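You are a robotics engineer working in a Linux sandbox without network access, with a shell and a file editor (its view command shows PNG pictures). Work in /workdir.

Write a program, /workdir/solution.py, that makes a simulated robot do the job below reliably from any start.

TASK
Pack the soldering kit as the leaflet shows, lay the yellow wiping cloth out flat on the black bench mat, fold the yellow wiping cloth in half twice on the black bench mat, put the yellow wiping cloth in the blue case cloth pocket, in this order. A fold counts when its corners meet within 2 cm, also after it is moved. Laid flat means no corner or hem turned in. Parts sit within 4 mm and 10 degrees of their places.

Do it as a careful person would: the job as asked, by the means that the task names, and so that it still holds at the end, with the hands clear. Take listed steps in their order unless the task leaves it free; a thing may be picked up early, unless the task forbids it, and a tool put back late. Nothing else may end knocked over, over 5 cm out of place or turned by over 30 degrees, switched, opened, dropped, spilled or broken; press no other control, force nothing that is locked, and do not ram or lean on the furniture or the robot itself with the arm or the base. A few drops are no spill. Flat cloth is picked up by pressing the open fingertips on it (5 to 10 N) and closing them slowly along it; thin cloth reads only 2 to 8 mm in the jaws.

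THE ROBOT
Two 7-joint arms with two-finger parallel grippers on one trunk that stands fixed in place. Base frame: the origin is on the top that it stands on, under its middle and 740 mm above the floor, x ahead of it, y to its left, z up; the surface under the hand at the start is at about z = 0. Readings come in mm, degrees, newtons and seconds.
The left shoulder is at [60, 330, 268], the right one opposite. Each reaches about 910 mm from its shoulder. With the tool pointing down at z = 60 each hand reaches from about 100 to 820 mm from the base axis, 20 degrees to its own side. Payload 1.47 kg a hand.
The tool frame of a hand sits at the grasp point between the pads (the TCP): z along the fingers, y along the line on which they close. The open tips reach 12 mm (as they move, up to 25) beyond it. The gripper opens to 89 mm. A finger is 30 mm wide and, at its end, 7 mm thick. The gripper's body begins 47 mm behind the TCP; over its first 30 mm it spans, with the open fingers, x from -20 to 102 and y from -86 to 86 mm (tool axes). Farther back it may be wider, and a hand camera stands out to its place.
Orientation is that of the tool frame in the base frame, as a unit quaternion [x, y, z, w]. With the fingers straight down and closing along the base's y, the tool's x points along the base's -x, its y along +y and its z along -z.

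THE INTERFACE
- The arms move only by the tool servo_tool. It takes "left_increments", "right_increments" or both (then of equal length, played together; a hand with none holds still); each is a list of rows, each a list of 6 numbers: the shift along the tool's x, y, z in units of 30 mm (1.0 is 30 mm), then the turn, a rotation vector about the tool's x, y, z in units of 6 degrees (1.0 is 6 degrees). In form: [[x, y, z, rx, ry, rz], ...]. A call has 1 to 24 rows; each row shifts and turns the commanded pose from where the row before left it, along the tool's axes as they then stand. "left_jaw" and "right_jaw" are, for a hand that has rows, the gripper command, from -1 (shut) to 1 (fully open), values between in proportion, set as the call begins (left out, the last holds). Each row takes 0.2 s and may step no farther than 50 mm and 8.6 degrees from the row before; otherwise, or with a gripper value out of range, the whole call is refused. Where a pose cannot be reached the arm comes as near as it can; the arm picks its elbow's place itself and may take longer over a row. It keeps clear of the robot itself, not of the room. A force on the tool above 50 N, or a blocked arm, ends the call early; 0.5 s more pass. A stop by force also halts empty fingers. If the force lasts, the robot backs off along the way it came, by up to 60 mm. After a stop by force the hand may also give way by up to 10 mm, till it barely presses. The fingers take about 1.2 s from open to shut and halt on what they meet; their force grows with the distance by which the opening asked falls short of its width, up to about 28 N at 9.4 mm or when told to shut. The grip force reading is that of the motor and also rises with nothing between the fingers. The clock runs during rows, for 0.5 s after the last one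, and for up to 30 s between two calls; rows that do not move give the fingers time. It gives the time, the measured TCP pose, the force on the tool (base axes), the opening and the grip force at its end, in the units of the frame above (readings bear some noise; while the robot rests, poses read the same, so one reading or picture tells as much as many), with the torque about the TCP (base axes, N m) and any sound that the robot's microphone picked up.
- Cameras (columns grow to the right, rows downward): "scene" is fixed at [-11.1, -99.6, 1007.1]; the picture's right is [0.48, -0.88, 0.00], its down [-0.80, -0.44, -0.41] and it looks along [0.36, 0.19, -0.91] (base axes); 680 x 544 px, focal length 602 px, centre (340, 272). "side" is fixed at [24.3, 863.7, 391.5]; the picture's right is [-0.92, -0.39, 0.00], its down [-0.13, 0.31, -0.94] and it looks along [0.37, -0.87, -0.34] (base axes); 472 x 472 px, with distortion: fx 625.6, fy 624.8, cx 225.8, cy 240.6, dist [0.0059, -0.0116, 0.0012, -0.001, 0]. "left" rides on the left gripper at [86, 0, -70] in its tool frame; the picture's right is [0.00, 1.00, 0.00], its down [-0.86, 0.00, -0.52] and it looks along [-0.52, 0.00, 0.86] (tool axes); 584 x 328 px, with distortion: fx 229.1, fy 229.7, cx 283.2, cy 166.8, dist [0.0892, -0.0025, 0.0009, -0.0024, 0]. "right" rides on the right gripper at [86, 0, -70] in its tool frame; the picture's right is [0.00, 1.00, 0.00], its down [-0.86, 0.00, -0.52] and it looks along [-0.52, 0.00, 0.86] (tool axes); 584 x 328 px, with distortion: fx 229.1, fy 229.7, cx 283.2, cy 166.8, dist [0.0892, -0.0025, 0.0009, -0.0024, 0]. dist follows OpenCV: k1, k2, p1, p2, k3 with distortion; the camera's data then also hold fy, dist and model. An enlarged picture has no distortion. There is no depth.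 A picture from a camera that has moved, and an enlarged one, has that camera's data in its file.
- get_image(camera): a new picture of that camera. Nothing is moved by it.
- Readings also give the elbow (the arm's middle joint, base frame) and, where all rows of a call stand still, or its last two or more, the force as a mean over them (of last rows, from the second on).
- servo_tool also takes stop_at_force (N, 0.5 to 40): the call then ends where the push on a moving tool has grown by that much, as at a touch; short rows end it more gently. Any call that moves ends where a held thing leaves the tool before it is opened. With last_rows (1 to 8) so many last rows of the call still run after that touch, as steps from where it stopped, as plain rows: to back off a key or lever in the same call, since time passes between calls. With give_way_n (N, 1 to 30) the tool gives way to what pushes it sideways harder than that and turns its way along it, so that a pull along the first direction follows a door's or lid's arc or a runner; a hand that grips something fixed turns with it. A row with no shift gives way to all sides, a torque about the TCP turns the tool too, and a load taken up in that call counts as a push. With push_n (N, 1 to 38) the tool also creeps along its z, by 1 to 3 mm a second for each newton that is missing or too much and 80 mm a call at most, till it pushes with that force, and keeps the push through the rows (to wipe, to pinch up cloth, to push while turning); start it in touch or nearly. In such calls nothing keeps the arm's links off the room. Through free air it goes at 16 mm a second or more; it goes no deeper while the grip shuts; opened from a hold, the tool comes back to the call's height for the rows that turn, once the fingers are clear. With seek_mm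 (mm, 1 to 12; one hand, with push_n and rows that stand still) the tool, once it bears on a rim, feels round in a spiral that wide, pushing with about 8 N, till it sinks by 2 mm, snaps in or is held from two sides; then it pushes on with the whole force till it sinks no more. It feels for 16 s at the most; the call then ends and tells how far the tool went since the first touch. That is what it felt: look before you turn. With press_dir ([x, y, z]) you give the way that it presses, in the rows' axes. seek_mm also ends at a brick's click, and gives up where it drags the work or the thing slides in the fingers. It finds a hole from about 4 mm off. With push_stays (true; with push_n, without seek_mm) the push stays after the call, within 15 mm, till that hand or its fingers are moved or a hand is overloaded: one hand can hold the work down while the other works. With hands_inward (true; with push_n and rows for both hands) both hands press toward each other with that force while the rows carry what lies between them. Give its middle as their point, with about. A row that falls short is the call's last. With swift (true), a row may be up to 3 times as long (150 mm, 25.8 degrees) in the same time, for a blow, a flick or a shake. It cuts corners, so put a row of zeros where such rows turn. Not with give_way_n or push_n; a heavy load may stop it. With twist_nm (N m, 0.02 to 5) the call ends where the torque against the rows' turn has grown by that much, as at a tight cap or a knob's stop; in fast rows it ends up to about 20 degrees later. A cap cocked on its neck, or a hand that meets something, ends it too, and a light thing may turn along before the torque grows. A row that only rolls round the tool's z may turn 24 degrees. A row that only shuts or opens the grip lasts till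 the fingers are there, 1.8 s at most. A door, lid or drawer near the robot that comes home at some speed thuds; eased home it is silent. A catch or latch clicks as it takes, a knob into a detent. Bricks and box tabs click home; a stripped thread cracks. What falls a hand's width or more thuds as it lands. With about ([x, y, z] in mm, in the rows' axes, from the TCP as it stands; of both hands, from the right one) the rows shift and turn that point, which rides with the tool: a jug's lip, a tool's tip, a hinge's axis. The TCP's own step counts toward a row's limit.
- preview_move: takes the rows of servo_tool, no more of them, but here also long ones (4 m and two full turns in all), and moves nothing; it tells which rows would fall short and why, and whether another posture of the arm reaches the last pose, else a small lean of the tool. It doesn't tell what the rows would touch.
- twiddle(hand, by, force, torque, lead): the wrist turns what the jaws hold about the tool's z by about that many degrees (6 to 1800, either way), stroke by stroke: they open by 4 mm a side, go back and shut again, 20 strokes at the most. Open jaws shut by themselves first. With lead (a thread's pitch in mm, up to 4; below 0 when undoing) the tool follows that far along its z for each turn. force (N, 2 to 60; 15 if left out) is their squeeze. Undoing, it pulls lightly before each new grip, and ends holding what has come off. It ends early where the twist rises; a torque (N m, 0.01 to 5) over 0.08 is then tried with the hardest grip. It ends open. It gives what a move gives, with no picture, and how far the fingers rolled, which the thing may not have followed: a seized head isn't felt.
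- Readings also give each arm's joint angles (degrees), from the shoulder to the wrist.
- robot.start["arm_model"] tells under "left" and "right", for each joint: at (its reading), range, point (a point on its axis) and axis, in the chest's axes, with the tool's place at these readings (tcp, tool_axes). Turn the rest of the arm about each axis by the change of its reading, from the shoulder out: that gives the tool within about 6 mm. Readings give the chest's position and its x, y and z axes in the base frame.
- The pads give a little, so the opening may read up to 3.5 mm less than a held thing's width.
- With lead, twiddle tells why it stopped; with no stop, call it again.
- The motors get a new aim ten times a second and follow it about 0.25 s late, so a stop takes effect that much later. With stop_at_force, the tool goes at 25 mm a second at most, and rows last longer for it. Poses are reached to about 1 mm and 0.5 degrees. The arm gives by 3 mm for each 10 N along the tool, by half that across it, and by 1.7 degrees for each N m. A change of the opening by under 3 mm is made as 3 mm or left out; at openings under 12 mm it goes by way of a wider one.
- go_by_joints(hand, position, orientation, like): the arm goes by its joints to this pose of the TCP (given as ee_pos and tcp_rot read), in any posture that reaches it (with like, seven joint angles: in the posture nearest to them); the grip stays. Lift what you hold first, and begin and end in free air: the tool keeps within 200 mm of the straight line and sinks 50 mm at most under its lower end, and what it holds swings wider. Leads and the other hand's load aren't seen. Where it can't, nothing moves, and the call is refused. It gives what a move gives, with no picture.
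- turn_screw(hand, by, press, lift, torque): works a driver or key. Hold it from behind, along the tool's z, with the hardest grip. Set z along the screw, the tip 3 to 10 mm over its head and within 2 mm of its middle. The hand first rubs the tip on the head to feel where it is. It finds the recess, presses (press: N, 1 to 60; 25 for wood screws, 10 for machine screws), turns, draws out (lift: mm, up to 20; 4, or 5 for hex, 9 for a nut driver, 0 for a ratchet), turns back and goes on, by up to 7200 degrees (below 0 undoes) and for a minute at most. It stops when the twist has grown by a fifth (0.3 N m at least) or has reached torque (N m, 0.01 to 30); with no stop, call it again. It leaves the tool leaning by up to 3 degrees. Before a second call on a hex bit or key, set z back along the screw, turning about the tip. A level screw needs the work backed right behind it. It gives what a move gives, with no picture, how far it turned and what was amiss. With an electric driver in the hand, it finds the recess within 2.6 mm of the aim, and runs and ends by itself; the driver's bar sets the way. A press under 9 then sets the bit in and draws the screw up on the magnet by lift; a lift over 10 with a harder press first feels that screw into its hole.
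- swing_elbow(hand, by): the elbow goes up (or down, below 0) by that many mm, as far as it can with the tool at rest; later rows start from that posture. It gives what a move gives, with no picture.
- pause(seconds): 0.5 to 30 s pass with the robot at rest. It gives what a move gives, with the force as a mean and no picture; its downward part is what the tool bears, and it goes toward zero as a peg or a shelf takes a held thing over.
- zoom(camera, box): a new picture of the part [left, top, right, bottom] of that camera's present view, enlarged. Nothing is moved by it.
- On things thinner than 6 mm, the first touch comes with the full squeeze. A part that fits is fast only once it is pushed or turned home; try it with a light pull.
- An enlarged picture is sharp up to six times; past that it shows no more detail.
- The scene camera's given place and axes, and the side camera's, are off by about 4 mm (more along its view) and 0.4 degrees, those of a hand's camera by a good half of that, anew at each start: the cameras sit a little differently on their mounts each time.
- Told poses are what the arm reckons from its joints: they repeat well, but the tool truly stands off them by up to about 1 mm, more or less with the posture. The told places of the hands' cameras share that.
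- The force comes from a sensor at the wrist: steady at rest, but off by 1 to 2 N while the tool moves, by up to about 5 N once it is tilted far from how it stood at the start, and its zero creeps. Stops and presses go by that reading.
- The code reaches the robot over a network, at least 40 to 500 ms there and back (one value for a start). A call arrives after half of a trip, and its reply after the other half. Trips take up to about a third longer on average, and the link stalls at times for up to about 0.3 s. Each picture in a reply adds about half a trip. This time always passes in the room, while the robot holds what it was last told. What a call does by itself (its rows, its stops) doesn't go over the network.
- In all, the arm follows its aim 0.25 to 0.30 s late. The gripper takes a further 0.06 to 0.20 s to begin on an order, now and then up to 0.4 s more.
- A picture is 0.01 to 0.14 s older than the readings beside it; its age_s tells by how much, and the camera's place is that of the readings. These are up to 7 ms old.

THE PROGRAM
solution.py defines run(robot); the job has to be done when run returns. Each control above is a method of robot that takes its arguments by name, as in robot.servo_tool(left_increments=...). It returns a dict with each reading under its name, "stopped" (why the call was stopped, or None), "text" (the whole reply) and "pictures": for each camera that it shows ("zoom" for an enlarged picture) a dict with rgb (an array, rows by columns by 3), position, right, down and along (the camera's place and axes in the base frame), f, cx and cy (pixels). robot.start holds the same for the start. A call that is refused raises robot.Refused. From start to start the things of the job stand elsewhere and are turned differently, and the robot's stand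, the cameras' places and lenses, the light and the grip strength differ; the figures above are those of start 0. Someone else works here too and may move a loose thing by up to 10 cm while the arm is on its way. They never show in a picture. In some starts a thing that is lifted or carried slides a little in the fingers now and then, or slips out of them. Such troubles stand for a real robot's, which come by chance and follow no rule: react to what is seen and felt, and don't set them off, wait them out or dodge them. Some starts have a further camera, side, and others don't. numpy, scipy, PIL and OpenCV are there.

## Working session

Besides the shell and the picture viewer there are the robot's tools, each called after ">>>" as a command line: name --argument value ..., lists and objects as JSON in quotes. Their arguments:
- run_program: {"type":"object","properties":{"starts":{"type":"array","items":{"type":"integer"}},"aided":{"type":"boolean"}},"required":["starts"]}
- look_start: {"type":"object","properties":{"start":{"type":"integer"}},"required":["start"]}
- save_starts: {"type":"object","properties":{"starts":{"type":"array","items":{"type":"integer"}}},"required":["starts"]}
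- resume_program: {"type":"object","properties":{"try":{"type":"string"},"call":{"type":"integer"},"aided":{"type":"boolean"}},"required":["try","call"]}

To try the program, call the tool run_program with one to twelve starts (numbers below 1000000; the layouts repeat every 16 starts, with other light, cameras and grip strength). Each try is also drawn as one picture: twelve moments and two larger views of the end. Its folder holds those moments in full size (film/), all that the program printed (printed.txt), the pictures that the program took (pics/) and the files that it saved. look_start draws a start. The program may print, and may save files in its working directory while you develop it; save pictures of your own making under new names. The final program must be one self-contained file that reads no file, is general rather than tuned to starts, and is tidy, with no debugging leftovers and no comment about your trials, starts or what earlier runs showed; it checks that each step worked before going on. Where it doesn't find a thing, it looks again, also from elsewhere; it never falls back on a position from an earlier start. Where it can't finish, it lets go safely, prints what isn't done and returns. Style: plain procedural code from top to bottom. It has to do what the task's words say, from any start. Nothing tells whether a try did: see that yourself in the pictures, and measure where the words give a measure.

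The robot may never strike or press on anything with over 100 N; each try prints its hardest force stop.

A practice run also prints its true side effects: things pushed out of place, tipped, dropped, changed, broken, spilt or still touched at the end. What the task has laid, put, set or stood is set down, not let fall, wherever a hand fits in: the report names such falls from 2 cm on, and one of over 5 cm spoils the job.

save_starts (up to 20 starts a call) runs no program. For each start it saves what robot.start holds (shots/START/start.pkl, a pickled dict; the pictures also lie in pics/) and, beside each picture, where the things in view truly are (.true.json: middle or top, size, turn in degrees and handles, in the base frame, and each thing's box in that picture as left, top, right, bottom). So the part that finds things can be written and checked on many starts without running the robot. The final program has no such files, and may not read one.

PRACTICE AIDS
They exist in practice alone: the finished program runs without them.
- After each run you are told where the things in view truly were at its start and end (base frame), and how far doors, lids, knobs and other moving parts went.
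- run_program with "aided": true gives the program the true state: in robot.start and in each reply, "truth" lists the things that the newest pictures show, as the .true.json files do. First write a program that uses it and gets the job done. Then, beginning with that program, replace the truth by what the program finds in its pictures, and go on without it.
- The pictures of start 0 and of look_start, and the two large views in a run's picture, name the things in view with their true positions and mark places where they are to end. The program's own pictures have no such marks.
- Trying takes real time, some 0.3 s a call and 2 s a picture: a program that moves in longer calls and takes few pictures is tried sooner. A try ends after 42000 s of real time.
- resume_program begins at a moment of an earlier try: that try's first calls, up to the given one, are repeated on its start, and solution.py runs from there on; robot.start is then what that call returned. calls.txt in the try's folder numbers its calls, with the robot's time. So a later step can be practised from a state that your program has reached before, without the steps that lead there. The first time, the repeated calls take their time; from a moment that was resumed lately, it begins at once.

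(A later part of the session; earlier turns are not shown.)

```bash
cd /workdir; cat src/c_find*
```

```text
# ---------------------------------------------------------------- finding things

BENCH_CORNER, BENCH_SIZE = np.array([60, -750]), np.array([560, 1500])


def find_pattern(view, image, pattern, height):
    """The level pose at which a weight pattern (4 mm cells) best matches an image of a view."""
    corner = BENCH_CORNER - 200
    plan = bench_map(view, image, corner, tuple((BENCH_SIZE + 400) // 4), 4, height)
    middle = (np.array(pattern.shape[::-1]) - 1) / 2
    best = -np.inf, None
    for angle in range(-24, 25, 3):
        turned = cv2.warpAffine(pattern, cv2.getRotationMatrix2D(tuple(middle), angle, 1), pattern.shape[::-1])
        _, score, _, (column, row) = cv2.minMaxLoc(cv2.matchTemplate(plan, turned, cv2.TM_CCORR))
        if score > best[0]:
            best = score, frame((*(corner + 4 * (np.array([row, column]) + middle[::-1])), 0), turn('z', angle))
    return best[1]


def pattern_cells(half):
    """The x and y of a pattern's cells, with room to turn it."""
    axis = np.arange(-max(half) - 60, max(half) + 61, 4.0)
    return np.meshgrid(axis, axis, indexing='ij')


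def find_case(view, solids=()):
    x, y = pattern_cells(CASE_HALF)
    inside = (np.abs(x) < CASE_HALF[0]) & (np.abs(y) < CASE_HALF[1])
    near = (np.abs(x) < CASE_HALF[0] + 24) & (np.abs(y) < CASE_HALF[1] + 24)
    blue = inside & (x > HIGH_FOAM_X[1])
    for part in PARTS.values():
        cx, cy, *half = part['recess']
        if len(half) == 1:
            blue |= np.hypot(x - cx, y - cy) < half[0]
        else:
            blue |= (np.abs(x - cx) < half[0]) & (np.abs(y - cy) < half[1])
    guess = find_pattern(view, mask(view, 'blue'), np.where(blue, 1, -1.0 * near).astype(np.float32), LOW_FOAM)
    pose, _, support = snap([view], case_edges(solids), guess, (20, 20, 3, .3, .3, 5), 12)
    return frame((*pose[:2, 3], 0), turn('z', heading(pose))), support


def find_mat(view, case):
    x, y = pattern_cells(MAT_HALF)
    depth = np.minimum(MAT_HALF[0] - np.abs(x), MAT_HALF[1] - np.abs(y))
    pattern = np.select([depth > 50, depth > 0, depth > -24], [.3, 1, -1], 0).astype(np.float32)
    beside = [block_around(case, CASE_HALF, CASE_RIM)]
    dark = mask(view, 'mat') * (1 - cover(view, beside)) + .5 * mask(view, 'yellow')
    guess = find_pattern(view, dark, pattern, MAT_TOP)
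    edges = level_edges('black', *rectangle(0, 0, *MAT_HALF, MAT_TOP, 30), beside)
    pose, _, support = snap([view], edges, guess, (20, 20, 0, 0, 0, 5), 12)
    return pose, support


def likeness(view, name, poses):
    """For each pose, how well the part's colours fill its outline and end there."""
    ways = lathe((0, 1))[::2, :2]
    scores = []
    for colour, vertices in PARTS[name]['pieces']:
        vertices = vertices[::4] if len(vertices) > 8 else vertices
        world = np.einsum('pij,vj->pvi', poses[:, :3, :3], vertices) + poses[:, None, :3, 3]
        pixels = project(view, world)
        middle = pixels.mean(1, keepdims=True)
        axis = np.linalg.svd(pixels - middle, full_matrices=False)
        stretch = np.einsum('dk,pk,pkj->pdj', ways, 1 / (axis.S + 1e-6), axis.Vh)
        rim = np.take_along_axis(pixels, (stretch @ pixels.transpose(0, 2, 1)).argmax(2)[..., None], 1)
        rim = (rim + np.roll(rim, 2, 1)) / 2
        outer = rim + unit(stretch + np.roll(stretch, 2, 1)) * 6 * pixels_per_mm(view, world.mean(1))[:, None, None]
        inner = np.concatenate([middle + (rim - middle) * share for share in (.65, .87)], 1)
        image = mask(view, colour)
        score = np.clip(sample(image, inner).mean(1) - sample(image, outer).mean(1), -1, 1)
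        score = np.abs(score) if colour == 'steel' else score
        scores.append(score * in_view(view, middle[:, 0]))
    return scores[0] if len(scores) == 1 else .7 * scores[0] + .3 * np.mean(scores[1:], 0)


def postures(name, tipped):
    """The rotations in which a part rests: its usual one, or those after it has tipped over."""
    if is_brush(name):
        return [] if tipped else [turn('y', 90)]
    return [turn('y', 90)] if tipped else [np.eye(3)]


def resting(name, rotation):
    """The pose of a part that rests in this rotation with its middle over the origin."""
    points = hull_of(name) @ rotation.T
    return frame((*-points.mean(0)[:2], -points[:, 2].min()), rotation)


def find_part(view, name, places, tipped=False):
    """The pose of a part that rests at one of these places, and how sure that is (0 to 1)."""
    colour, vertices = PARTS[name]['pieces'][0]
    best = None, 0.0
    for posture in postures(name, tipped):
        level = resting(name, posture)
        middle = apply(level, vertices.mean(0))
        centres = places + [0, 0, middle[2]]
        pixels = project(view, centres)
        centres = centres[in_view(view, pixels) & (sample(mask(view, colour), pixels) > .3)]
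        if not len(centres):
            continue
        spins = [0] if is_round(name) and not is_lying(level) else range(0, 360 if is_round(name) else 180, 12)
        poses = []
        for spin in spins:
            batch = np.repeat([frame(rotation=turn('z', spin)) @ frame(-middle) @ level], len(centres), 0)
            batch[:, :3, 3] += centres
            poses.append(batch)
        scores = np.concatenate([likeness(view, name, batch) for batch in poses])
        poses, centres = np.concatenate(poses), np.tile(centres, (len(spins), 1))
        for _ in range(3):
            index = scores.argmax()
            if scores[index] < .2:
                break
            best = surer(best, refit(view, name, head_first(view, name, poses[index]), 5))
            scores[np.linalg.norm(centres - centres[index], axis=1) < 20] = 0
    return best


def surer(first, second):
    return second if second[1] > first[1] else first


def head_first(view, name, pose):
    """A lying brush's pose, turned end for end if its stem and head show at the other end of the handle."""
    if not is_brush(name):
        return pose
    shades = np.log(view['rgb'].mean(2) + 10)
    poses = [levelled(name, pose), levelled(name, pose) @ frame((0, 0, BRUSH_HANDLE), turn('x', 180))]
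    marks = []
    for each in poses:
        strip = lattice([0], np.arange(-6, 6.1), np.arange(BRUSH_HANDLE + 7, 116, 3))
        middle, left, right = (sample(shades, project(view, apply(each, strip + [0, side, 0]))).reshape(13, -1)
                               for side in (0, 12, -12))
        ridge = np.maximum(np.minimum(middle - left, middle - right), np.minimum(left - middle, right - middle))
        marks.append(np.median(ridge.max(0)) + np.median(ridge[:, :5], axis=1).max())
    return poses[int(marks[1] > marks[0])]


def levelled(name, pose):
    """A lying part's pose, spun about its own axis till its x points up."""
    if not is_lying(pose):
        return pose
    across = unit(np.cross(pose[:3, 2], [0, 0, 1]))
    return frame(pose[:3, 3], np.column_stack([np.cross(across, pose[:3, 2]), across, pose[:3, 2]]))


def refit(view, name, pose, reach, uneven=False):
    """Fits a resting part near a pose. Returns its pose and how sure that is."""
    level = np.abs(pose[2, :3]) < .5
    freedom = np.r_[np.where(level, 10, uneven), np.where(level, uneven, 10)]
    if is_round(name):
        freedom[5] = 0
    pose, _, support = snap([view], part_edges(name), pose, freedom, reach)
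    return pose, support * float(ramp(likeness(view, name, pose[None])[0], .3, .5))


def outline_match(view, name, pose, poses):
    """For each of some poses near a given one, how much of the part's outline lies on edges in the picture."""
    shades = np.log(view['rgb'] + 12)
    last = np.array(shades.shape[1::-1]) - 1
    matches = []
    for _, points, normals in part_edges(name)(view, pose):
        seen = in_view(view, project(view, apply(pose, points)), 12)
        points, normals = points[seen], normals[seen]
        pixels = project(view, np.einsum('pij,vj->pvi', poses[:, :3, :3], points) + poses[:, None, :3, 3])
        across = normals * .6 * pixels_per_mm(view, apply(pose, points))[:, None]
        inner, outer = (np.clip(pixels + side * across, 0, last).astype(int) for side in (-1, 1))
        step = np.linalg.norm(shades[inner[..., 1], inner[..., 0]] - shades[outer[..., 1], outer[..., 0]], axis=-1)
        matches.append(step / (step + .25))
    matches = np.hstack(matches)
    return matches.sum(1) / max(matches.shape[1], 1)
```

```bash
cd /workdir; cat src/d_motion* src/e_look*
```

```text
# ---------------------------------------------------------------- moving the hands

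HANDS = ('left', 'right')
SIDE = {'left': 1, 'right': -1}
DOWN = np.diag([-1.0, 1, -1])
FULL_OPENING = 89
FINGER_HALF = 15
WRIST = 267
REST_JOINTS = [33, -42, -52, 112, -32, 96, -163]
UP = np.array([0, 0, 1.0, 0, 0, 0])


class Unfinished(Exception):
    """A step can't be done; the text tells what is left."""


def other(hand):
    return 'right' if hand == 'left' else 'left'


def pose_of(stance):
    x, y, z, yaw, tilt, roll = stance
    return frame((x, y, z), turn('ZXY', (yaw, roll, tilt)) @ DOWN)


def stance_of(pose, hand):
    """The stance for a tool pose, with the yaw within the range of that hand's wrist."""
    yaw, roll, tilt = Rotation.from_matrix(pose[:3, :3] @ DOWN).as_euler('ZXY', degrees=True)
    yaw = SIDE[hand] * ((SIDE[hand] * yaw + 70) % 360 - 70)
    return np.r_[pose[:3, 3], yaw, tilt, roll]


def tool(job, hand):
    reading = job['reading']
    return frame(reading[hand + '_ee_pos'], Rotation.from_quat(reading[hand + '_tcp_rot']).as_matrix())


def stance(job, hand):
    return stance_of(tool(job, hand), hand)


def opening(job, hand):
    return job['reading'][hand + '_opening']


def tip_reach(width):
    """How far the fingertips reach beyond the TCP at an opening."""
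    return math.sqrt(55 ** 2 - (width / 2 - 9) ** 2) - 30


def rows_through(stances):
    poses = [pose_of(each) for each in stances]
    steps = [np.linalg.inv(a) @ b for a, b in zip(poses, poses[1:])]
    return [[*map(float, step[:3, 3] / 30), *map(float, Rotation.from_matrix(step[:3, :3]).as_rotvec(degrees=True) / 6)]
            for step in steps]


def follow(job, paths, **options):
    """Plays each hand's stances, one a row. Returns why it was stopped, or None."""
    rows = {hand: rows_through([stance(job, hand), *path]) for hand, path in paths.items()}
    for first in range(0, max(map(len, rows.values())), 24):
        calls = {hand + '_increments': each[first:first + 24] for hand, each in rows.items()}
        job['reading'] = job['robot'].servo_tool(**calls, **options)
        if job['reading']['stopped']:
            return job['reading']['stopped']
    return None


def move(job, goals, speed=150, **options):
    """Takes each hand straight to its stance, easing in and out."""
    starts = {hand: stance(job, hand) for hand in goals}
    spans = [np.abs(goals[hand] - starts[hand]) for hand in goals]
    count = math.ceil(max(max(np.linalg.norm(span[:3]) / (speed * .2), span[3:].sum() / 6.5) for span in spans) + .01)
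    if 'stop_at_force' in options or count < 3:
        shares = np.arange(1, count + 1) / count
    else:
        pace = np.r_[.3, .7, np.ones(count - 2), .7, .3]
        shares = np.cumsum(pace) / pace.sum()
    return follow(job, {hand: starts[hand] + np.outer(shares, goals[hand] - starts[hand]) for hand in goals}, **options)


def jaws(hands, width):
    """The options of a call that send these hands' fingers to an opening."""
    return {hand + '_jaw': float(np.clip(2 * width / FULL_OPENING - 1, -1, 1)) for hand in hands}


def hold_still(job, hands, rows, **options):
    job['reading'] = job['robot'].servo_tool(**{hand + '_increments': [[0.0] * 6] * rows for hand in hands}, **options)


def set_jaws(job, hands, width):
    hold_still(job, hands, 1, **jaws(hands, width))


def hindrance(job, hand, stances):
    """None if the arm can follow these stances from where it is, else 'end' or 'way'."""
    path = [stance(job, hand)]
    for goal in stances:
        count = math.ceil(np.abs(goal - path[-1])[3:].sum() / 70 + .01)
        path += list(np.linspace(path[-1], goal, count + 1)[1:])
    try:
        text = job['robot'].preview_move(**{hand + '_increments': rows_through(path)[:24]})['text']
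    except job['robot'].Refused:
        return 'way'
    if 'fall short' not in text:
        return None
    log('   cannot', hand, [list(map(int, each)) for each in stances[-2:]], text[:200])
    return 'end' if 'no clear posture' in text else 'way'


def first_in_reach(job, hand, ways, before=(), after=()):
    """The first of these ways that the arm can follow, or None."""
    for way in ways:
        reason = hindrance(job, hand, [*before, *way, *after])
        if reason != 'way':
            return None if reason else way
    return None


# ---------------------------------------------------------------- keeping clear

def hand_boxes(width):
    """The gripper, its camera and the wrist as (low, high) corners in the tool frame."""
    half, tip = width / 2, tip_reach(width)
    fingers = [[(-FINGER_HALF, half, tip - 25), (FINGER_HALF, half + 9, tip)],
               [(-FINGER_HALF, half, tip - 48), (FINGER_HALF, half + 15, tip - 25)],
               [(-FINGER_HALF, half, -85), (FINGER_HALF, half + 41, tip - 48)]]
    mirrored = [[(low[0], -high[1], low[2]), (high[0], -low[1], high[2])] for low, high in fingers]
    body = [[(-20, -55, -80), (20, 55, -47)], [(-38, -58, -150), (38, 58, -80)], [(-55, -55, -300), (55, 55, -150)],
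            [(68, -18, -100), (102, 18, -50)], [(30, -10, -135), (80, 10, -80)]]
    return np.array(fingers + mirrored + body, float)


def box_corners(boxes):
    return np.array([lattice(*box.T) for box in boxes])


def surface(name):
    """Points all over a part, in its own frame."""
    x, y, z = PARTS[name]['size']
    heights = np.linspace(0, z, int(z // 10) + 2)
    if is_round(name):
        return np.vstack([lathe(*[(h, x / 2) for h in heights])[::2], lathe((z, x / 5))[::8]])
    return lattice(np.linspace(-x / 2, x / 2, 5), np.linspace(-y / 2, y / 2, 10), heights)


def case_surface():
    points = lattice(np.linspace(-CASE_HALF[0], CASE_HALF[0], 37), np.linspace(-CASE_HALF[1], CASE_HALF[1], 23), [0])
    points[:, 2] = case_height(points)
    return points


def case_height(points):
    """The height of the case's foam, walls or pocket floor at places in its own frame."""
    x, y = points[..., 0], points[..., 1]
    pocket = (x > HIGH_FOAM_X[1] + 4) & (x < CASE_HALF[0] - CASE_WALL) & (np.abs(y) < CASE_HALF[1] - CASE_WALL)
    return np.select([pocket, x > HIGH_FOAM_X[0] - 4], [CASE_FLOOR, CASE_RIM], LOW_FOAM + CASE_RIM - HIGH_FOAM)


def leaflet_surface():
    """The space of the leaflet, which leans back from the mat's far edge, in the mat's frame."""
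    points = lattice([0], np.arange(-230, 221, 15), np.arange(0, 271, 15))
    points[:, 0] = MAT_HALF[0] + 5 + .48 * points[:, 2]
    return points


def obstacles(job, but=None):
    clouds = [job['cloth']]
    if job['case'] is not None:
        clouds += [apply(job['case'], case_surface()), apply(job['mat'], leaflet_surface())]
    return np.vstack(clouds + [apply(pose, surface(name)) for name, pose in job['parts'].items() if name != but])


def gap(pose, boxes, points):
    """The least distance of boxes that ride with the tool from the points and the bench."""
    local = (points - pose[:3, 3]) @ pose[:3, :3]
    local = local[(np.abs(local - [0, 0, -100]) < [150, 130, 240]).all(1)]
    outside = np.maximum(np.maximum(boxes[:, :1] - local, local - boxes[:, 1:]), 0)
    middles, halves = boxes.mean(1), np.ptp(boxes, axis=1) / 2
    lowest = (apply(pose, middles)[:, 2] - halves @ np.abs(pose[2, :3])).min() - MAT_TOP
    return min(np.linalg.norm(outside, axis=2).min(initial=50), lowest)


def route(start, goal, boxes, points, via=None):
    """The lowest clear way up, across and down from one stance to another."""
    for height in np.arange(max(start[2], goal[2]), 400, 12):
        corners = [np.r_[each[:2], height, each[3:]] for each in (start, goal)]
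        if via is not None:
            corners.insert(1, np.r_[via, height, (start[3:] + goal[3:]) / 2])
        legs = [np.linspace(a, b, int(np.abs(b - a).sum() / 25) + 2) for a, b in zip(corners, corners[1:])]
        if all(gap(pose_of(each), boxes, points) > 12 for each in np.vstack(legs)):
            break
    return corners + [goal]


def stretch(hand, place):
    """The way from a hand's shoulder to a place, seen from above."""
    return np.asarray(place)[:2] - [60, 330 * SIDE[hand]]


def wrist_way(hand, each):
    return stretch(hand, apply(pose_of(each), [0, 0, -WRIST]))


def round_shoulder(hand, start, goal):
    """A via that keeps the wrist off its own shoulder, or None if the straight way does."""
    shares = np.linspace(0, 1, 11)[:, None]
    ways = np.array([wrist_way(hand, each) for each in start + shares * (goal - start)])
    radii = np.linalg.norm(ways, axis=1)
    if radii.min() > min(215, radii[0] - 8, radii[-1] - 8):
        return None
    return (start[:2] + goal[:2]) / 2 + unit(ways[5]) * max(250 - radii[5], 20)


def routes(hand, start, goal, boxes, points, vias=()):
    """Routes in order of preference: low and short ones first, then ones that bend away from the arm's foot."""
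    def cost(way):
        return way[0][2] + .2 * np.linalg.norm(np.diff(np.array(way)[:, :2], axis=0), axis=1).sum()
    ways = [route(start, goal, boxes, points, via) for via in (round_shoulder(hand, start, goal), *vias)]
    ways = [way for way in ways if way is ways[0] or all(round_shoulder(hand, *leg) is None for leg in zip(way, way[1:]))]
    yield from sorted(ways, key=cost)[:2]
    middle = (start[:2] + goal[:2]) / 2
    for shift in ((70, -30), (130, -90)):
        yield route(start, goal, boxes, points, middle + np.array(shift) * [1, SIDE[hand]])


def arrived(job, goals):
    return all(np.abs(stance(job, hand) - goal).max() < 5 for hand, goal in goals.items())


def go_along(job, hand, stances, speed=200):
    """Returns whether the hand got to each of the stances in turn."""
    for goal in stances:
        if np.abs(goal - stance(job, hand)).max() > 2:
            if move(job, {hand: goal}, speed) or not arrived(job, {hand: goal}):
                log('  OFF', job['reading']['stopped'], stance(job, hand), goal)
                return False
    return True


def travel(job, hand, goal):
    """Takes an empty hand to a stance by a clear route. Returns whether it got there."""
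    goal = np.array(goal, float)
    ways = routes(hand, stance(job, hand), goal, hand_boxes(opening(job, hand)), obstacles(job))
    return go_along(job, hand, next(ways))


def parking(hand):
    return np.array([330, 590 * SIDE[hand], 370, 30 * SIDE[hand], 0, 0], float)


def park(job, hands=HANDS):
    """Raises the hands and takes them out to the sides, clear of the work and of the cameras."""
    for hand in hands:
        here = stance(job, hand)
        if here[2] < 250:
            travel(job, hand, np.r_[np.clip(here[0], 300, 400), here[1], 260, here[3], 0, 0])
    goals = {hand: parking(hand) for hand in hands if np.abs(stance(job, hand) - parking(hand)).max() > 10}
    if goals:
        move(job, goals, 220)
    for hand in hands:
        if np.abs(np.subtract(job['reading'][hand + '_joint angles'], REST_JOINTS)).max() > 40:
            rest = pose_of(parking(hand))
            log('  rewinding', hand, job['reading'][hand + '_joint angles'])
            try:
                job['reading'] = job['robot'].go_by_joints(
                    hand=hand, position=rest[:3, 3].tolist(), like=REST_JOINTS,
                    orientation=Rotation.from_matrix(rest[:3, :3]).as_quat().tolist())
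            except job['robot'].Refused as refusal:
                log('  refused', refusal)
                continue

# ---------------------------------------------------------------- looking

def take(job, camera, around=None):
    """A new view from a camera, enlarged around some points if they are given."""
    if around is None:
        picture = job['robot'].get_image(camera=camera)['pictures'][camera]
    else:
        whole = job['cameras'][camera]
        mounted = tool(job, camera) @ whole['pose'] if camera in HANDS else whole['pose']
        pixels, size = project(whole, around, mounted), np.array(whole['rgb'].shape[1::-1])
        half = np.minimum(max(*(np.ptp(pixels, axis=0) / size), 1 / 6), 1) * size / 2
        middle = np.clip((pixels.min(0) + pixels.max(0)) / 2, half, size - half)
        box = [int(value) for value in np.r_[middle - half, middle + half]]
        picture = job['robot'].zoom(camera=camera, box=box)['pictures']['zoom']
    return prepare(picture, job['gains'][camera], job['mounts'][camera])


def hiding(job, hand=None):
    """The solids that may hide some of the case: the parts and a looking hand's fingers."""
    solids = [apply(pose, hull_of(name)) for name, pose in job['parts'].items()]
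    if hand in HANDS:
        solids += list(apply(tool(job, hand), box_corners(hand_boxes(opening(job, hand))[:6])))
    return solids


def view_stance(hand, place, yaw, height):
    """A stance from which the hand's camera looks down on a place."""
    back = turn('z', yaw) @ [.4 * (height + 70) - 86, 0, 0]
    return np.r_[place[:2] - back[:2], height, yaw, 0, 0]


def survey_case(job):
    """Finds the case and the mat, and with the case sets the cameras' errors right."""
    park(job)
    case = mat = None, 0
    for hand, y in ((None, 0), ('left', 300), ('left', 0), ('right', -300)):
        if hand:
            move(job, {hand: np.array([270, y, 380, 0, 0, 0.0])})
        view = take(job, hand or 'scene')
        park(job)
        case = surer(case, find_case(view))
        mat = surer(mat, find_mat(view, case[0])) if case[1] else mat
        if min(case[1], mat[1]) > .35:
            break
    if min(case[1], mat[1]) < .25:
        raise Unfinished('the case or the mat was not found')
    job['case'], job['mat'] = case[0], mat[0]

    foam = job['case'] @ frame((-80, 0, 0))
    views = []
    for yaw in (180, 90, 0):
        travel(job, 'left', view_stance('left', np.maximum(foam[:3, 3], [285, -np.inf, 0]), yaw, 175))
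        views.append(take(job, 'left', block_around(foam, (105, 115), HIGH_FOAM)))
    guess = find_case(views[-1])[0]
    job['case'], mount, support = snap(views, case_edges(), guess, (20, 20, 0, 0, 0, 5), 10, (2, 2, 2, .2, .2, .2))
    if support < .6:
        raise Unfinished('the case could not be measured')
    job['mounts']['left'] = mount
    park(job)
    calibrate(job, 'scene', (4, 4, 6, .4, .4, .4))
    travel(job, 'right', (*apply(job['case'], (-50, -150, 170)), -90, 45, 0))
    calibrate(job, 'right', (2, 2, 2, .2, .2, .2))


def calibrate(job, camera, freedom):
    view = take(job, camera, block_around(job['case'] @ frame((-70, 0, 0)), (115, 115), HIGH_FOAM))
    _, mount, support = snap([view], case_edges(hiding(job, camera)), job['case'], (0,) * 6, 15, freedom)
    log('calibrate', camera, support, mount[:3, 3])
    if support > .25:
        job['mounts'][camera] = job['mounts'][camera] @ mount


def loose(job):
    return [name for name in PARTS if name not in job['packed']]


def resting_places(job, name):
    """Where a loose part may be: on or near the mat, after a fall also on the case, but not in another part."""
    places = lattice(*[np.arange(c, c + s, 3.0) for c, s in zip(BENCH_CORNER, BENCH_SIZE)], [MAT_TOP])
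    x, y, _ = apply(np.linalg.inv(job['mat']), places).T
    possible = (x > -MAT_HALF[0] - 120) & (x < MAT_HALF[0] + 30) & (np.abs(y) < MAT_HALF[1] + 120)
    local = apply(np.linalg.inv(job['case']), places)
    on_case = (np.abs(local[:, :2]) < CASE_HALF).all(1)
    places[on_case, 2] = case_height(local[on_case]) - 2
    places = places[np.where(on_case, name in job['dropped'], possible)]
    for each, pose in job['parts'].items():
        if each != name:
            for point in apply(pose, lattice([0], [0], np.linspace(10, PARTS[each]['size'][2] - 10, 8))):
                places = places[np.linalg.norm(places[:, :2] - point[:2], axis=1) > 15]
    return places


def track(job, view, name, least=.45):
    """Updates a part's pose from a view. Returns whether the view shows the part."""
    known = job['parts'].get(name)
    shown = known is not None and in_view(view, project(view, known[:3, 3]))
    found = refit(view, name, known, 5) if shown else (None, 0)
    if found[1] < .6 or name in job['dropped']:
        places = resting_places(job, name)
        found = surer(found, find_part(view, name, places))
        if name in job['dropped'] or is_round(name) and found[1] < .3:
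            found = surer(found, find_part(view, name, places, tipped=True))
    if .2 < found[1] < .6:
        pose, sure = refit(view, name, found[0], 5, uneven=True)
        found = surer(found, (pose, sure - .1))
    if found[1] > least:
        job['parts'][name] = head_first(view, name, found[0])
    return found[1] > least


def track_case(job, view, camera):
    """The case's pose as a view shows it, or None. A case that has shifted is noted, with what it holds."""
    edges = case_edges(hiding(job, camera))
    case, _, support = snap([view], edges, job['case'], (4, 4, 1.5, .2, .2, 1), 5)
    if support < .45 and camera == 'scene':
        case, support = find_case(view, hiding(job))
    log('  case', support, case[:3, 3] - job['case'][:3, 3])
    if support < .45:
        return None
    if np.linalg.norm((case - job['case'])[:2, 3]) > 3.5:
        job['case'] = frame((*case[:2, 3], 0), turn('z', heading(case)))
        job['parts'].update({name: seat(name, job['case']) for name in job['packed']})
    return case


def lookouts(job):
    """Views of the mat and of the case from the hands' cameras, taken one by one as they are asked for."""
    for hand, base, place, yaw in (('left', 'mat', (-70, 30), 90), ('right', 'mat', (-70, -60), -90),
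                                   ('left', 'mat', (0, 0), 0), ('left', 'case', (0, 0), 90)):
        park(job, [other(hand)])
        travel(job, hand, view_stance(hand, apply(job[base], (*place, 0)), yaw, 230))
        yield take(job, hand)


def survey_parts(job, names):
    """Finds the named parts, from the scene camera or else from the hands' cameras. Returns the missing ones."""
    park(job)
    track_case(job, take(job, 'scene', block_around(job['case'], np.add(CASE_HALF, 100), 60)), 'scene')
    view = take(job, 'scene', block_around(job['mat'] @ frame((-20, 0, 0)), np.add(MAT_HALF, 30), 60))
    job['mat'] = surer((job['mat'], .3), find_mat(view, job['case']))[0]
    cloth = bench_map(view, mask(view, 'yellow'), BENCH_CORNER, tuple(BENCH_SIZE // 8), 8, 10) > .5
    cells = np.argwhere(cv2.morphologyEx(cloth.astype(np.uint8), cv2.MORPH_OPEN, np.ones((9, 9))))
    job['cloth'] = np.c_[cells * 8 + BENCH_CORNER, np.full(len(cells), 12)]
    missing = [name for name in names if not track(job, view, name)]
    for view in lookouts(job) if missing else ():
        missing = [name for name in missing if not track(job, view, name)]
        if not missing:
            break
    return missing
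```

```bash
cd /workdir; cat src/f_pack*
```

```text
# ---------------------------------------------------------------- taking a part from one place to another

HOVER = 60
GRIP_MARGIN = 14
RELEASE_MARGIN = 7


def grips(name, lying, tips):
    """The ways to hold a part down to a height on it: the tool's pose in the part's frame, the width and a cost."""
    x, y, _ = PARTS[name]['size']
    if lying:
        choices = [(0, tilt, y, abs(tilt - 67) / 5) for tilt in (67, 75)]
    elif is_round(name):
        choices = [(0, tilt, x, abs(tilt) / 4) for tilt in (0, 12, 28)]
    else:
        choices = [(90, tilt, x, abs(tilt) / 10) for tilt in (0, 20, -20)] + [(0, tilt, y, 5) for tilt in (0, 25)]
    return [(grip_at(name, yaw, tilt, width, tips - 2 * bool(tilt and not lying)), width, cost)
            for yaw, tilt, width, cost in choices]


def grip_at(name, yaw, tilt, width, tips):
    tip, sine, cosine = tip_reach(width), math.sin(math.radians(abs(tilt))), math.cos(math.radians(tilt))
    back = (tip - 9) * sine
    if tilt > 45:
        back = max(back, tip * sine + FINGER_HALF * cosine - (PARTS[name]['size'][0] / 2 - 2))
    height = tips + tip * cosine + FINGER_HALF * sine
    return pose_of((*(turn('z', yaw) @ [back * np.sign(tilt), 0, height]), yaw, tilt, 0))


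def alike(name, pose):
    """The poses in which an upright part looks the same."""
    spins = [0] if is_lying(pose) else range(0, 360, 15 if is_round(name) else 180)
    return [pose @ frame(rotation=turn('z', spin)) for spin in spins]


def with_part(name, grip, width):
    """The hand's boxes and one around the part that it holds."""
    points = apply(np.linalg.inv(grip), hull_of(name))
    return np.concatenate([hand_boxes(width), [[points.min(0), points.max(0)]]])


def arm_cost(hand, goal):
    """How awkward a stance is for the arm."""
    yaw, radius = SIDE[hand] * goal[3], np.linalg.norm(wrist_way(hand, goal))
    if not -25 < yaw < 250:
        return math.inf
    return max(0, 10 - yaw) / 15 + max(0, yaw - 110) / 60 + max(0, radius - 640) / 12 + max(0, 190 - radius) / 25


def roomy(poses, grip, width, points):
    """Those of a part's poses that leave room for the hand, each with a cost for how little."""
    boxes = hand_boxes(min(width, FULL_OPENING))
    rooms = [min(gap(frame((0, 0, lift)) @ pose @ grip, boxes, points) for lift in (8, 35)) for pose in poses]
    return [(pose, 12 * max(0, 1 - room / 12) ** 2) for pose, room in zip(poses, rooms) if room > 1.5]


def plan_transfer(job, name, targets, holds, rim):
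    """Chooses a hand, a hold and routes that take a part to one of the targets, over a rim of some height."""
    part = levelled(name, job['parts'][name])
    points = obstacles(job, but=name)
    options = []
    for grip, width, grip_cost in holds:
        starts = roomy(alike(name, part), grip, width + GRIP_MARGIN, points)
        ends = roomy(targets, grip, width + RELEASE_MARGIN, points[points[:, 2] > rim])
        for hand, (start, start_cost), (target, end_cost) in itertools.product(HANDS, starts, ends):
            pick, place = stance_of(start @ grip, hand), stance_of(target @ grip, hand)
            cost = (grip_cost + start_cost + end_cost + arm_cost(hand, pick) + arm_cost(hand, place)
                    + abs(pick[3] - place[3]) / 150 + (stance(job, hand)[2] > 350)
                    + 3 * sum(np.abs(pick - failed).max() < 20 for failed in job['failed picks']))
            if place[4] > 45:
                cost += 4 * (1 + pose_of(place)[1, 2] * SIDE[hand])
            options.append(dict(cost=cost, hand=hand, grip=grip, width=width, pick=pick, place=place, target=target,
                                rise=rim - apply(target, hull_of(name))[:, 2].min() + 14))
    options = sorted((plan for plan in options if plan['cost'] < math.inf), key=lambda plan: plan['cost'])
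    for hand in dict.fromkeys(plan['hand'] for plan in options):
        park(job, [other(hand)])
        plan = first_workable(job, name, [plan for plan in options if plan['hand'] == hand])
        if plan:
            log(name, hand, round(plan['cost'], 1), plan['pick'], plan['place'], [round(way[2]) for way in plan['carry']])
            return plan
    log('NO WAY', name, len(options))
    return None


def first_workable(job, name, options):
    """The first of one hand's options that its arm can carry out, with its routes."""
    approaches, beyond = {}, set()
    vias = apply(job['case'], [(x, -CASE_HALF[1] - 45, 0) for x in (-140, 60)])[:, :2]
    for plan in options:
        hand, pick, place = plan['hand'], plan['pick'], plan['place']
        start, end = [tuple(np.round(each)) for each in (pick, place)]
        if end in beyond or len(beyond) + len(approaches) > 12:
            continue
        if start not in approaches:
            boxes = hand_boxes(min(plan['width'] + GRIP_MARGIN, FULL_OPENING))
            ways = routes(hand, stance(job, hand), pick + HOVER * UP, boxes, obstacles(job))
            approaches[start] = first_in_reach(job, hand, ways, after=[pick])
        if approaches[start]:
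            boxes = with_part(name, plan['grip'], plan['width'])
            ways = routes(hand, pick, place + plan['rise'] * UP, boxes, obstacles(job, but=name), vias)
            carry = first_in_reach(job, hand, ways, [*approaches[start], pick], [place])
            if carry:
                return {**plan, 'approach': approaches[start], 'carry': carry}
            beyond.add(end)
    return None


def close_view(job, hand, name, pose):
    size = np.array(PARTS[name]['size'])
    return take(job, hand, block_around(pose, size[:2] / 2 + 14, size[2]))


def holds(job, plan):
    return -8 < opening(job, plan['hand']) - plan['width'] < 3


def pick_up(job, name, plan):
    """Goes to the part, looks at it once more and grips it. Returns whether it is held."""
    hand, width = plan['hand'], plan['width']
    spread = min(width + GRIP_MARGIN, FULL_OPENING)
    set_jaws(job, [hand], spread)
    if not go_along(job, hand, plan['approach']):
        return False
    view = take(job, hand)
    if not track(job, view, name):
        survey_parts(job, loose(job))
        return False
    for each in loose(job):
        if each != name:
            track(job, view, each, least=.65)
    part = min(alike(name, levelled(name, job['parts'][name])),
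               key=lambda pose: np.abs(pose @ plan['grip'] - pose_of(plan['pick']))[:3, :3].sum())
    pick = stance_of(part @ plan['grip'], hand)
    room = gap(pose_of(pick + 8 * UP), hand_boxes(spread), obstacles(job, but=name))
    if np.abs(pick - plan['pick']).max() > 15 or room < .5 or not go_along(job, hand, [pick + (HOVER - 5) * UP]):
        return False
    stopped = move(job, {hand: pick}, stop_at_force=6)
    there, sure = refit(close_view(job, hand, name, part), name, part, 5)
    log('  before grip', bool(stopped), sure, (there - part)[:3, 3])
    if not stopped and sure > .2 and np.linalg.norm((there - part)[:3, 3]) < 4:
        set_jaws(job, [hand], width - 11)
        if holds(job, plan):
            part[:2, 3] = (tool(job, hand) @ np.linalg.inv(plan['grip']))[:2, 3]
            fitted, sure = refit(close_view(job, hand, name, part), name, part, 2.5)
            log('  gripped', sure, np.linalg.inv(part)[:3] @ fitted[:, 3], opening(job, hand))
            plan['rest'] = fitted if sure > .3 else part
            plan['grip'] = np.linalg.inv(plan['rest']) @ tool(job, hand)
            return True
        set_jaws(job, [hand], spread)
    move(job, {hand: pick + HOVER * UP})
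    return False


def fetch(job, name, plan):
    """Picks a part up and carries it over its target. Returns whether it is held there."""
    hand = plan['hand']
    if not pick_up(job, name, plan):
        log('  not picked', job['reading']['stopped'], opening(job, hand))
        job['failed picks'].append(plan['pick'])
        return False
    lifted = stance(job, hand)
    lifted[2] = plan['carry'][0][2]
    if go_along(job, hand, [lifted, *plan['carry'][1:]], 150) and holds(job, plan):
        return True
    give_up(job, name, plan)
    return False


def give_up(job, name, plan):
    """Sets a part back where it was taken from, or else looks where it fell."""
    hand = plan['hand']
    log('LOST', name, opening(job, hand), stance(job, hand))
    job['failed picks'].append(plan['pick'])
    if holds(job, plan):
        above = stance_of(plan['rest'] @ plan['grip'], hand) + 25 * UP
        boxes = with_part(name, plan['grip'], plan['width'])
        way = first_in_reach(job, hand, routes(hand, stance(job, hand), above, boxes, obstacles(job, but=name)))
        if way and go_along(job, hand, way, 150):
            return set_down(job, name, plan, plan['rest'])
    if holds(job, plan):
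        raise Unfinished(f'the {name} could not be set down again')
    job['dropped'].add(name)
    survey_parts(job, loose(job))


def creep(job, hand, goal, force):
    """Goes slowly to a stance, till the hand meets something."""
    here = stance(job, hand)
    count = math.ceil(np.linalg.norm((goal - here)[:3]) / 2 + .01)
    return follow(job, {hand: np.linspace(here, goal, count + 1)[1:]}, stop_at_force=force)


def set_down(job, name, plan, pose):
    hand = plan['hand']
    creep(job, hand, stance_of(pose @ plan['grip'], hand) - 6 * UP, 4)
    let_part_go(job, name, plan, pose)


def let_part_go(job, name, plan, pose):
    """Opens the fingers a little and draws them off a part that rests in this pose."""
    hand = plan['hand']
    set_jaws(job, [hand], plan['width'] + RELEASE_MARGIN)
    job['parts'][name] = pose
    here = stance(job, hand)
    if here[4] > 45:
        away = np.r_[-45 * tool(job, hand)[:3, 2], 0, 0, 0]
    else:
        away = (apply(pose, hull_of(name))[:, 2].max() + 15 - here[2] + tip_reach(plan['width'])) * UP
    move(job, {hand: here + away}, 100)


def free_spot(job, name):
    """The place on the mat that is farthest from other things."""
    spots = apply(job['mat'], lattice(range(-60, 61, 15), range(-90, 121, 15), [0]))
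    points = obstacles(job, but=name)
    rooms = np.linalg.norm(spots[:, None, :2] - points[:, :2], axis=2).min(1)
    return np.r_[spots[rooms.argmax(), :2], MAT_TOP]


def shift(job, name):
    """Moves a part to a free place on the mat and, if it has tipped over, stands it up. Returns whether there is a way."""
    x, _, z = PARTS[name]['size']
    lying = is_lying(job['parts'][name])
    if is_brush(name):
        choices, headings = [(grip_at(name, 0, 90, x, 30), x, 0)], (120, 150, 180)
    else:
        choices, headings = grips(name, lying, max(z / 2 - 20, 1) if lying else PARTS[name]['tips']), range(0, 360, 15)
    posture, spot = postures(name, False)[0], frame(free_spot(job, name))
    targets = [levelled(name, spot @ resting(name, turn('z', each) @ posture)) for each in headings]
    plan = plan_transfer(job, name, targets, choices, MAT_TOP)
    if plan and fetch(job, name, plan):
        set_down(job, name, plan, plan['target'])
    return plan is not None


# ---------------------------------------------------------------- packing the kit

# For each try at a recess: which of the grips that the picture allows to go by, and the offsets to feel at.
PROBES = ((0, [(0, 0), (1.6, 0), (-1.6, 0)]), (1, [(0, 0), (0, 1.5), (0, -1.5)]), (0, [(0, 0), (3.2, 0), (-3.2, 0)]))


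def measure_in_hand(job, name, plan):
    """The tool's pose in the held part's frame if the part has stayed put, and if it has slid; the likelier first."""
    hand, grip = plan['hand'], plan['grip']
    expected = tool(job, hand) @ np.linalg.inv(grip)
    view = close_view(job, hand, name, expected)
    across = unit(grip[:3, 1] * [1, 1, 0])
    pads = frame(apply(grip, (0, 0, 8)), np.column_stack([np.cross(across, [0, 0, 1]), across, [0, 0, 1]]))
    sideways, highest = (np.arange(-6, 6.1), 7) if is_brush(name) else ([-.5, 0, .5], 2)
    slides = lattice(sideways, [-.6, 0, .6], np.arange(-11, highest + .1), [0], np.arange(-8, 8.1), [0])
    poses = expected @ pads @ nudge(slides) @ np.linalg.inv(pads)
    matches, sizes = outline_match(view, name, expected, poses), np.abs(slides) @ [1.5, 0, .5, 0, 1, 0]
    merits = matches - .03 * np.sqrt(sizes + 1)
    stayed, slid = np.where(sizes < 1.6, merits, -1).argmax(), merits.argmax()
    log('  in hand', matches[stayed], slides[stayed][[0, 2, 4]], matches[slid], slides[slid][[0, 2, 4]])
    order = [slid, stayed] if matches[slid] > matches[stayed] + .075 else [stayed, slid]
    return np.linalg.inv(poses[order]) @ tool(job, hand)


def lower_in(job, hand, goal, depth, offsets):
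    """Feels for the recess at these offsets from a stance that lies depth below its rim, and goes in."""
    for offset in offsets:
        aim = goal + np.r_[turn('z', goal[3])[:2, :2] @ offset, 0, 0, 0, 0]
        if move(job, {hand: aim + (depth + 5) * UP}, 60) or not arrived(job, {hand: aim + (depth + 5) * UP}):
            return False
        if not creep(job, hand, aim + max(depth - 6, 0) * UP, 3):
            stopped = move(job, {hand: aim}, stop_at_force=7)
            log('  lowered', offset, bool(stopped), stance(job, hand) - aim)
            if stance(job, hand)[2] < aim[2] + depth / 4:
                return True
        log('  rim', offset, stance(job, hand) - aim - depth * UP, job['reading'][hand + '_force'], job['reading'][hand + '_ft_torque'])
        move(job, {hand: np.r_[stance(job, hand)[:2], aim[2] + depth + 5, aim[3:]]}, 60)
    return False


def put_in(job, name, plan):
    """Lines the held part up with its recess, lowers it and lets go. Returns whether it went in."""
    hand = plan['hand']
    target = np.linalg.inv(plan['case']) @ plan['target']
    for choice, offsets in PROBES:
        grip = measure_in_hand(job, name, plan)[choice]
        job['parts'][name] = tool(job, hand) @ np.linalg.inv(grip)
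        case = track_case(job, take(job, hand), hand)
        if case is None:
            break
        goal = stance_of(case @ target @ grip, hand)
        tips = apply(pose_of(goal), box_corners(hand_boxes(plan['width'] + RELEASE_MARGIN)[[0, 3]]))[..., 2].min()
        short = max(0, foam_top(name) + case[2, 3] + 3 - tips)
        above = np.r_[goal[:2], stance(job, hand)[2], goal[3:]]
        went_in = lower_in(job, hand, goal + short * UP, foam_top(name) - CASE_FLOOR - short, offsets)
        if not holds(job, plan):
            break
        if went_in:
            let_part_go(job, name, plan, seat(name, job['case']))
            return True
        move(job, {hand: above})
    return False


def sits(job, view, name):
    """Whether a view shows the part in its recess."""
    target = seat(name, job['case'])
    pose, _, support = snap([view], part_edges(name), target, (2, 2, 2, 2, 2, 0), 3.5)
    log('  seated', support, np.linalg.inv(target)[:3] @ pose @ [0, 0, 20, 1], likeness(view, name, pose[None])[0])
    return support > .2 and np.linalg.norm(apply(pose, (0, 0, 20)) - apply(target, (0, 0, 20))) < 8


def is_packed(job, name, hand):
    """Looks at a part that was let go in its recess, if need be a second time from above."""
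    if sits(job, take(job, hand), name):
        return True
    park(job)
    return sits(job, take(job, 'scene', block_around(job['parts'][name], (60, 60), 120)), name)


def nearest_loose(job, name):
    own = apply(job['parts'][name], surface(name))
    others = [each for each in loose(job) if each != name and each in job['parts']]
    return min(others, default=name, key=lambda each: np.linalg.norm(
        own[:, None] - apply(job['parts'][each], surface(each)), axis=2).min())


def pack_part(job, name):
    job['failed picks'] = []
    for _ in range(9):
        if name not in job['parts'] and survey_parts(job, [name]):
            continue
        lying, plan = is_lying(job['parts'][name]), None
        if lying == is_brush(name):
            targets = alike(name, seat(name, job['case']))
            plan = plan_transfer(job, name, targets, grips(name, lying, PARTS[name]['tips']), foam_top(name))
        if plan is None:
            if not shift(job, name) and not shift(job, nearest_loose(job, name)):
                survey_parts(job, loose(job))
            continue
        plan['case'] = job['case']
        if not fetch(job, name, plan):
            continue
        if not put_in(job, name, plan):
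            give_up(job, name, plan)
            survey_parts(job, [name])
        elif is_packed(job, name, plan['hand']):
            job['packed'].append(name)
            return
        else:
            job['dropped'].add(name)
            del job['parts'][name]
    raise Unfinished(f'the {name} is not packed')


def pack_kit(job):
    survey_case(job)
    log('case', job['case'][:3, 3], heading(job['case']), [m[:3, 3] for m in job['mounts'].values()])
    log('missing', survey_parts(job, list(PARTS)))
    for name in PARTS:
        pack_part(job, name)
```

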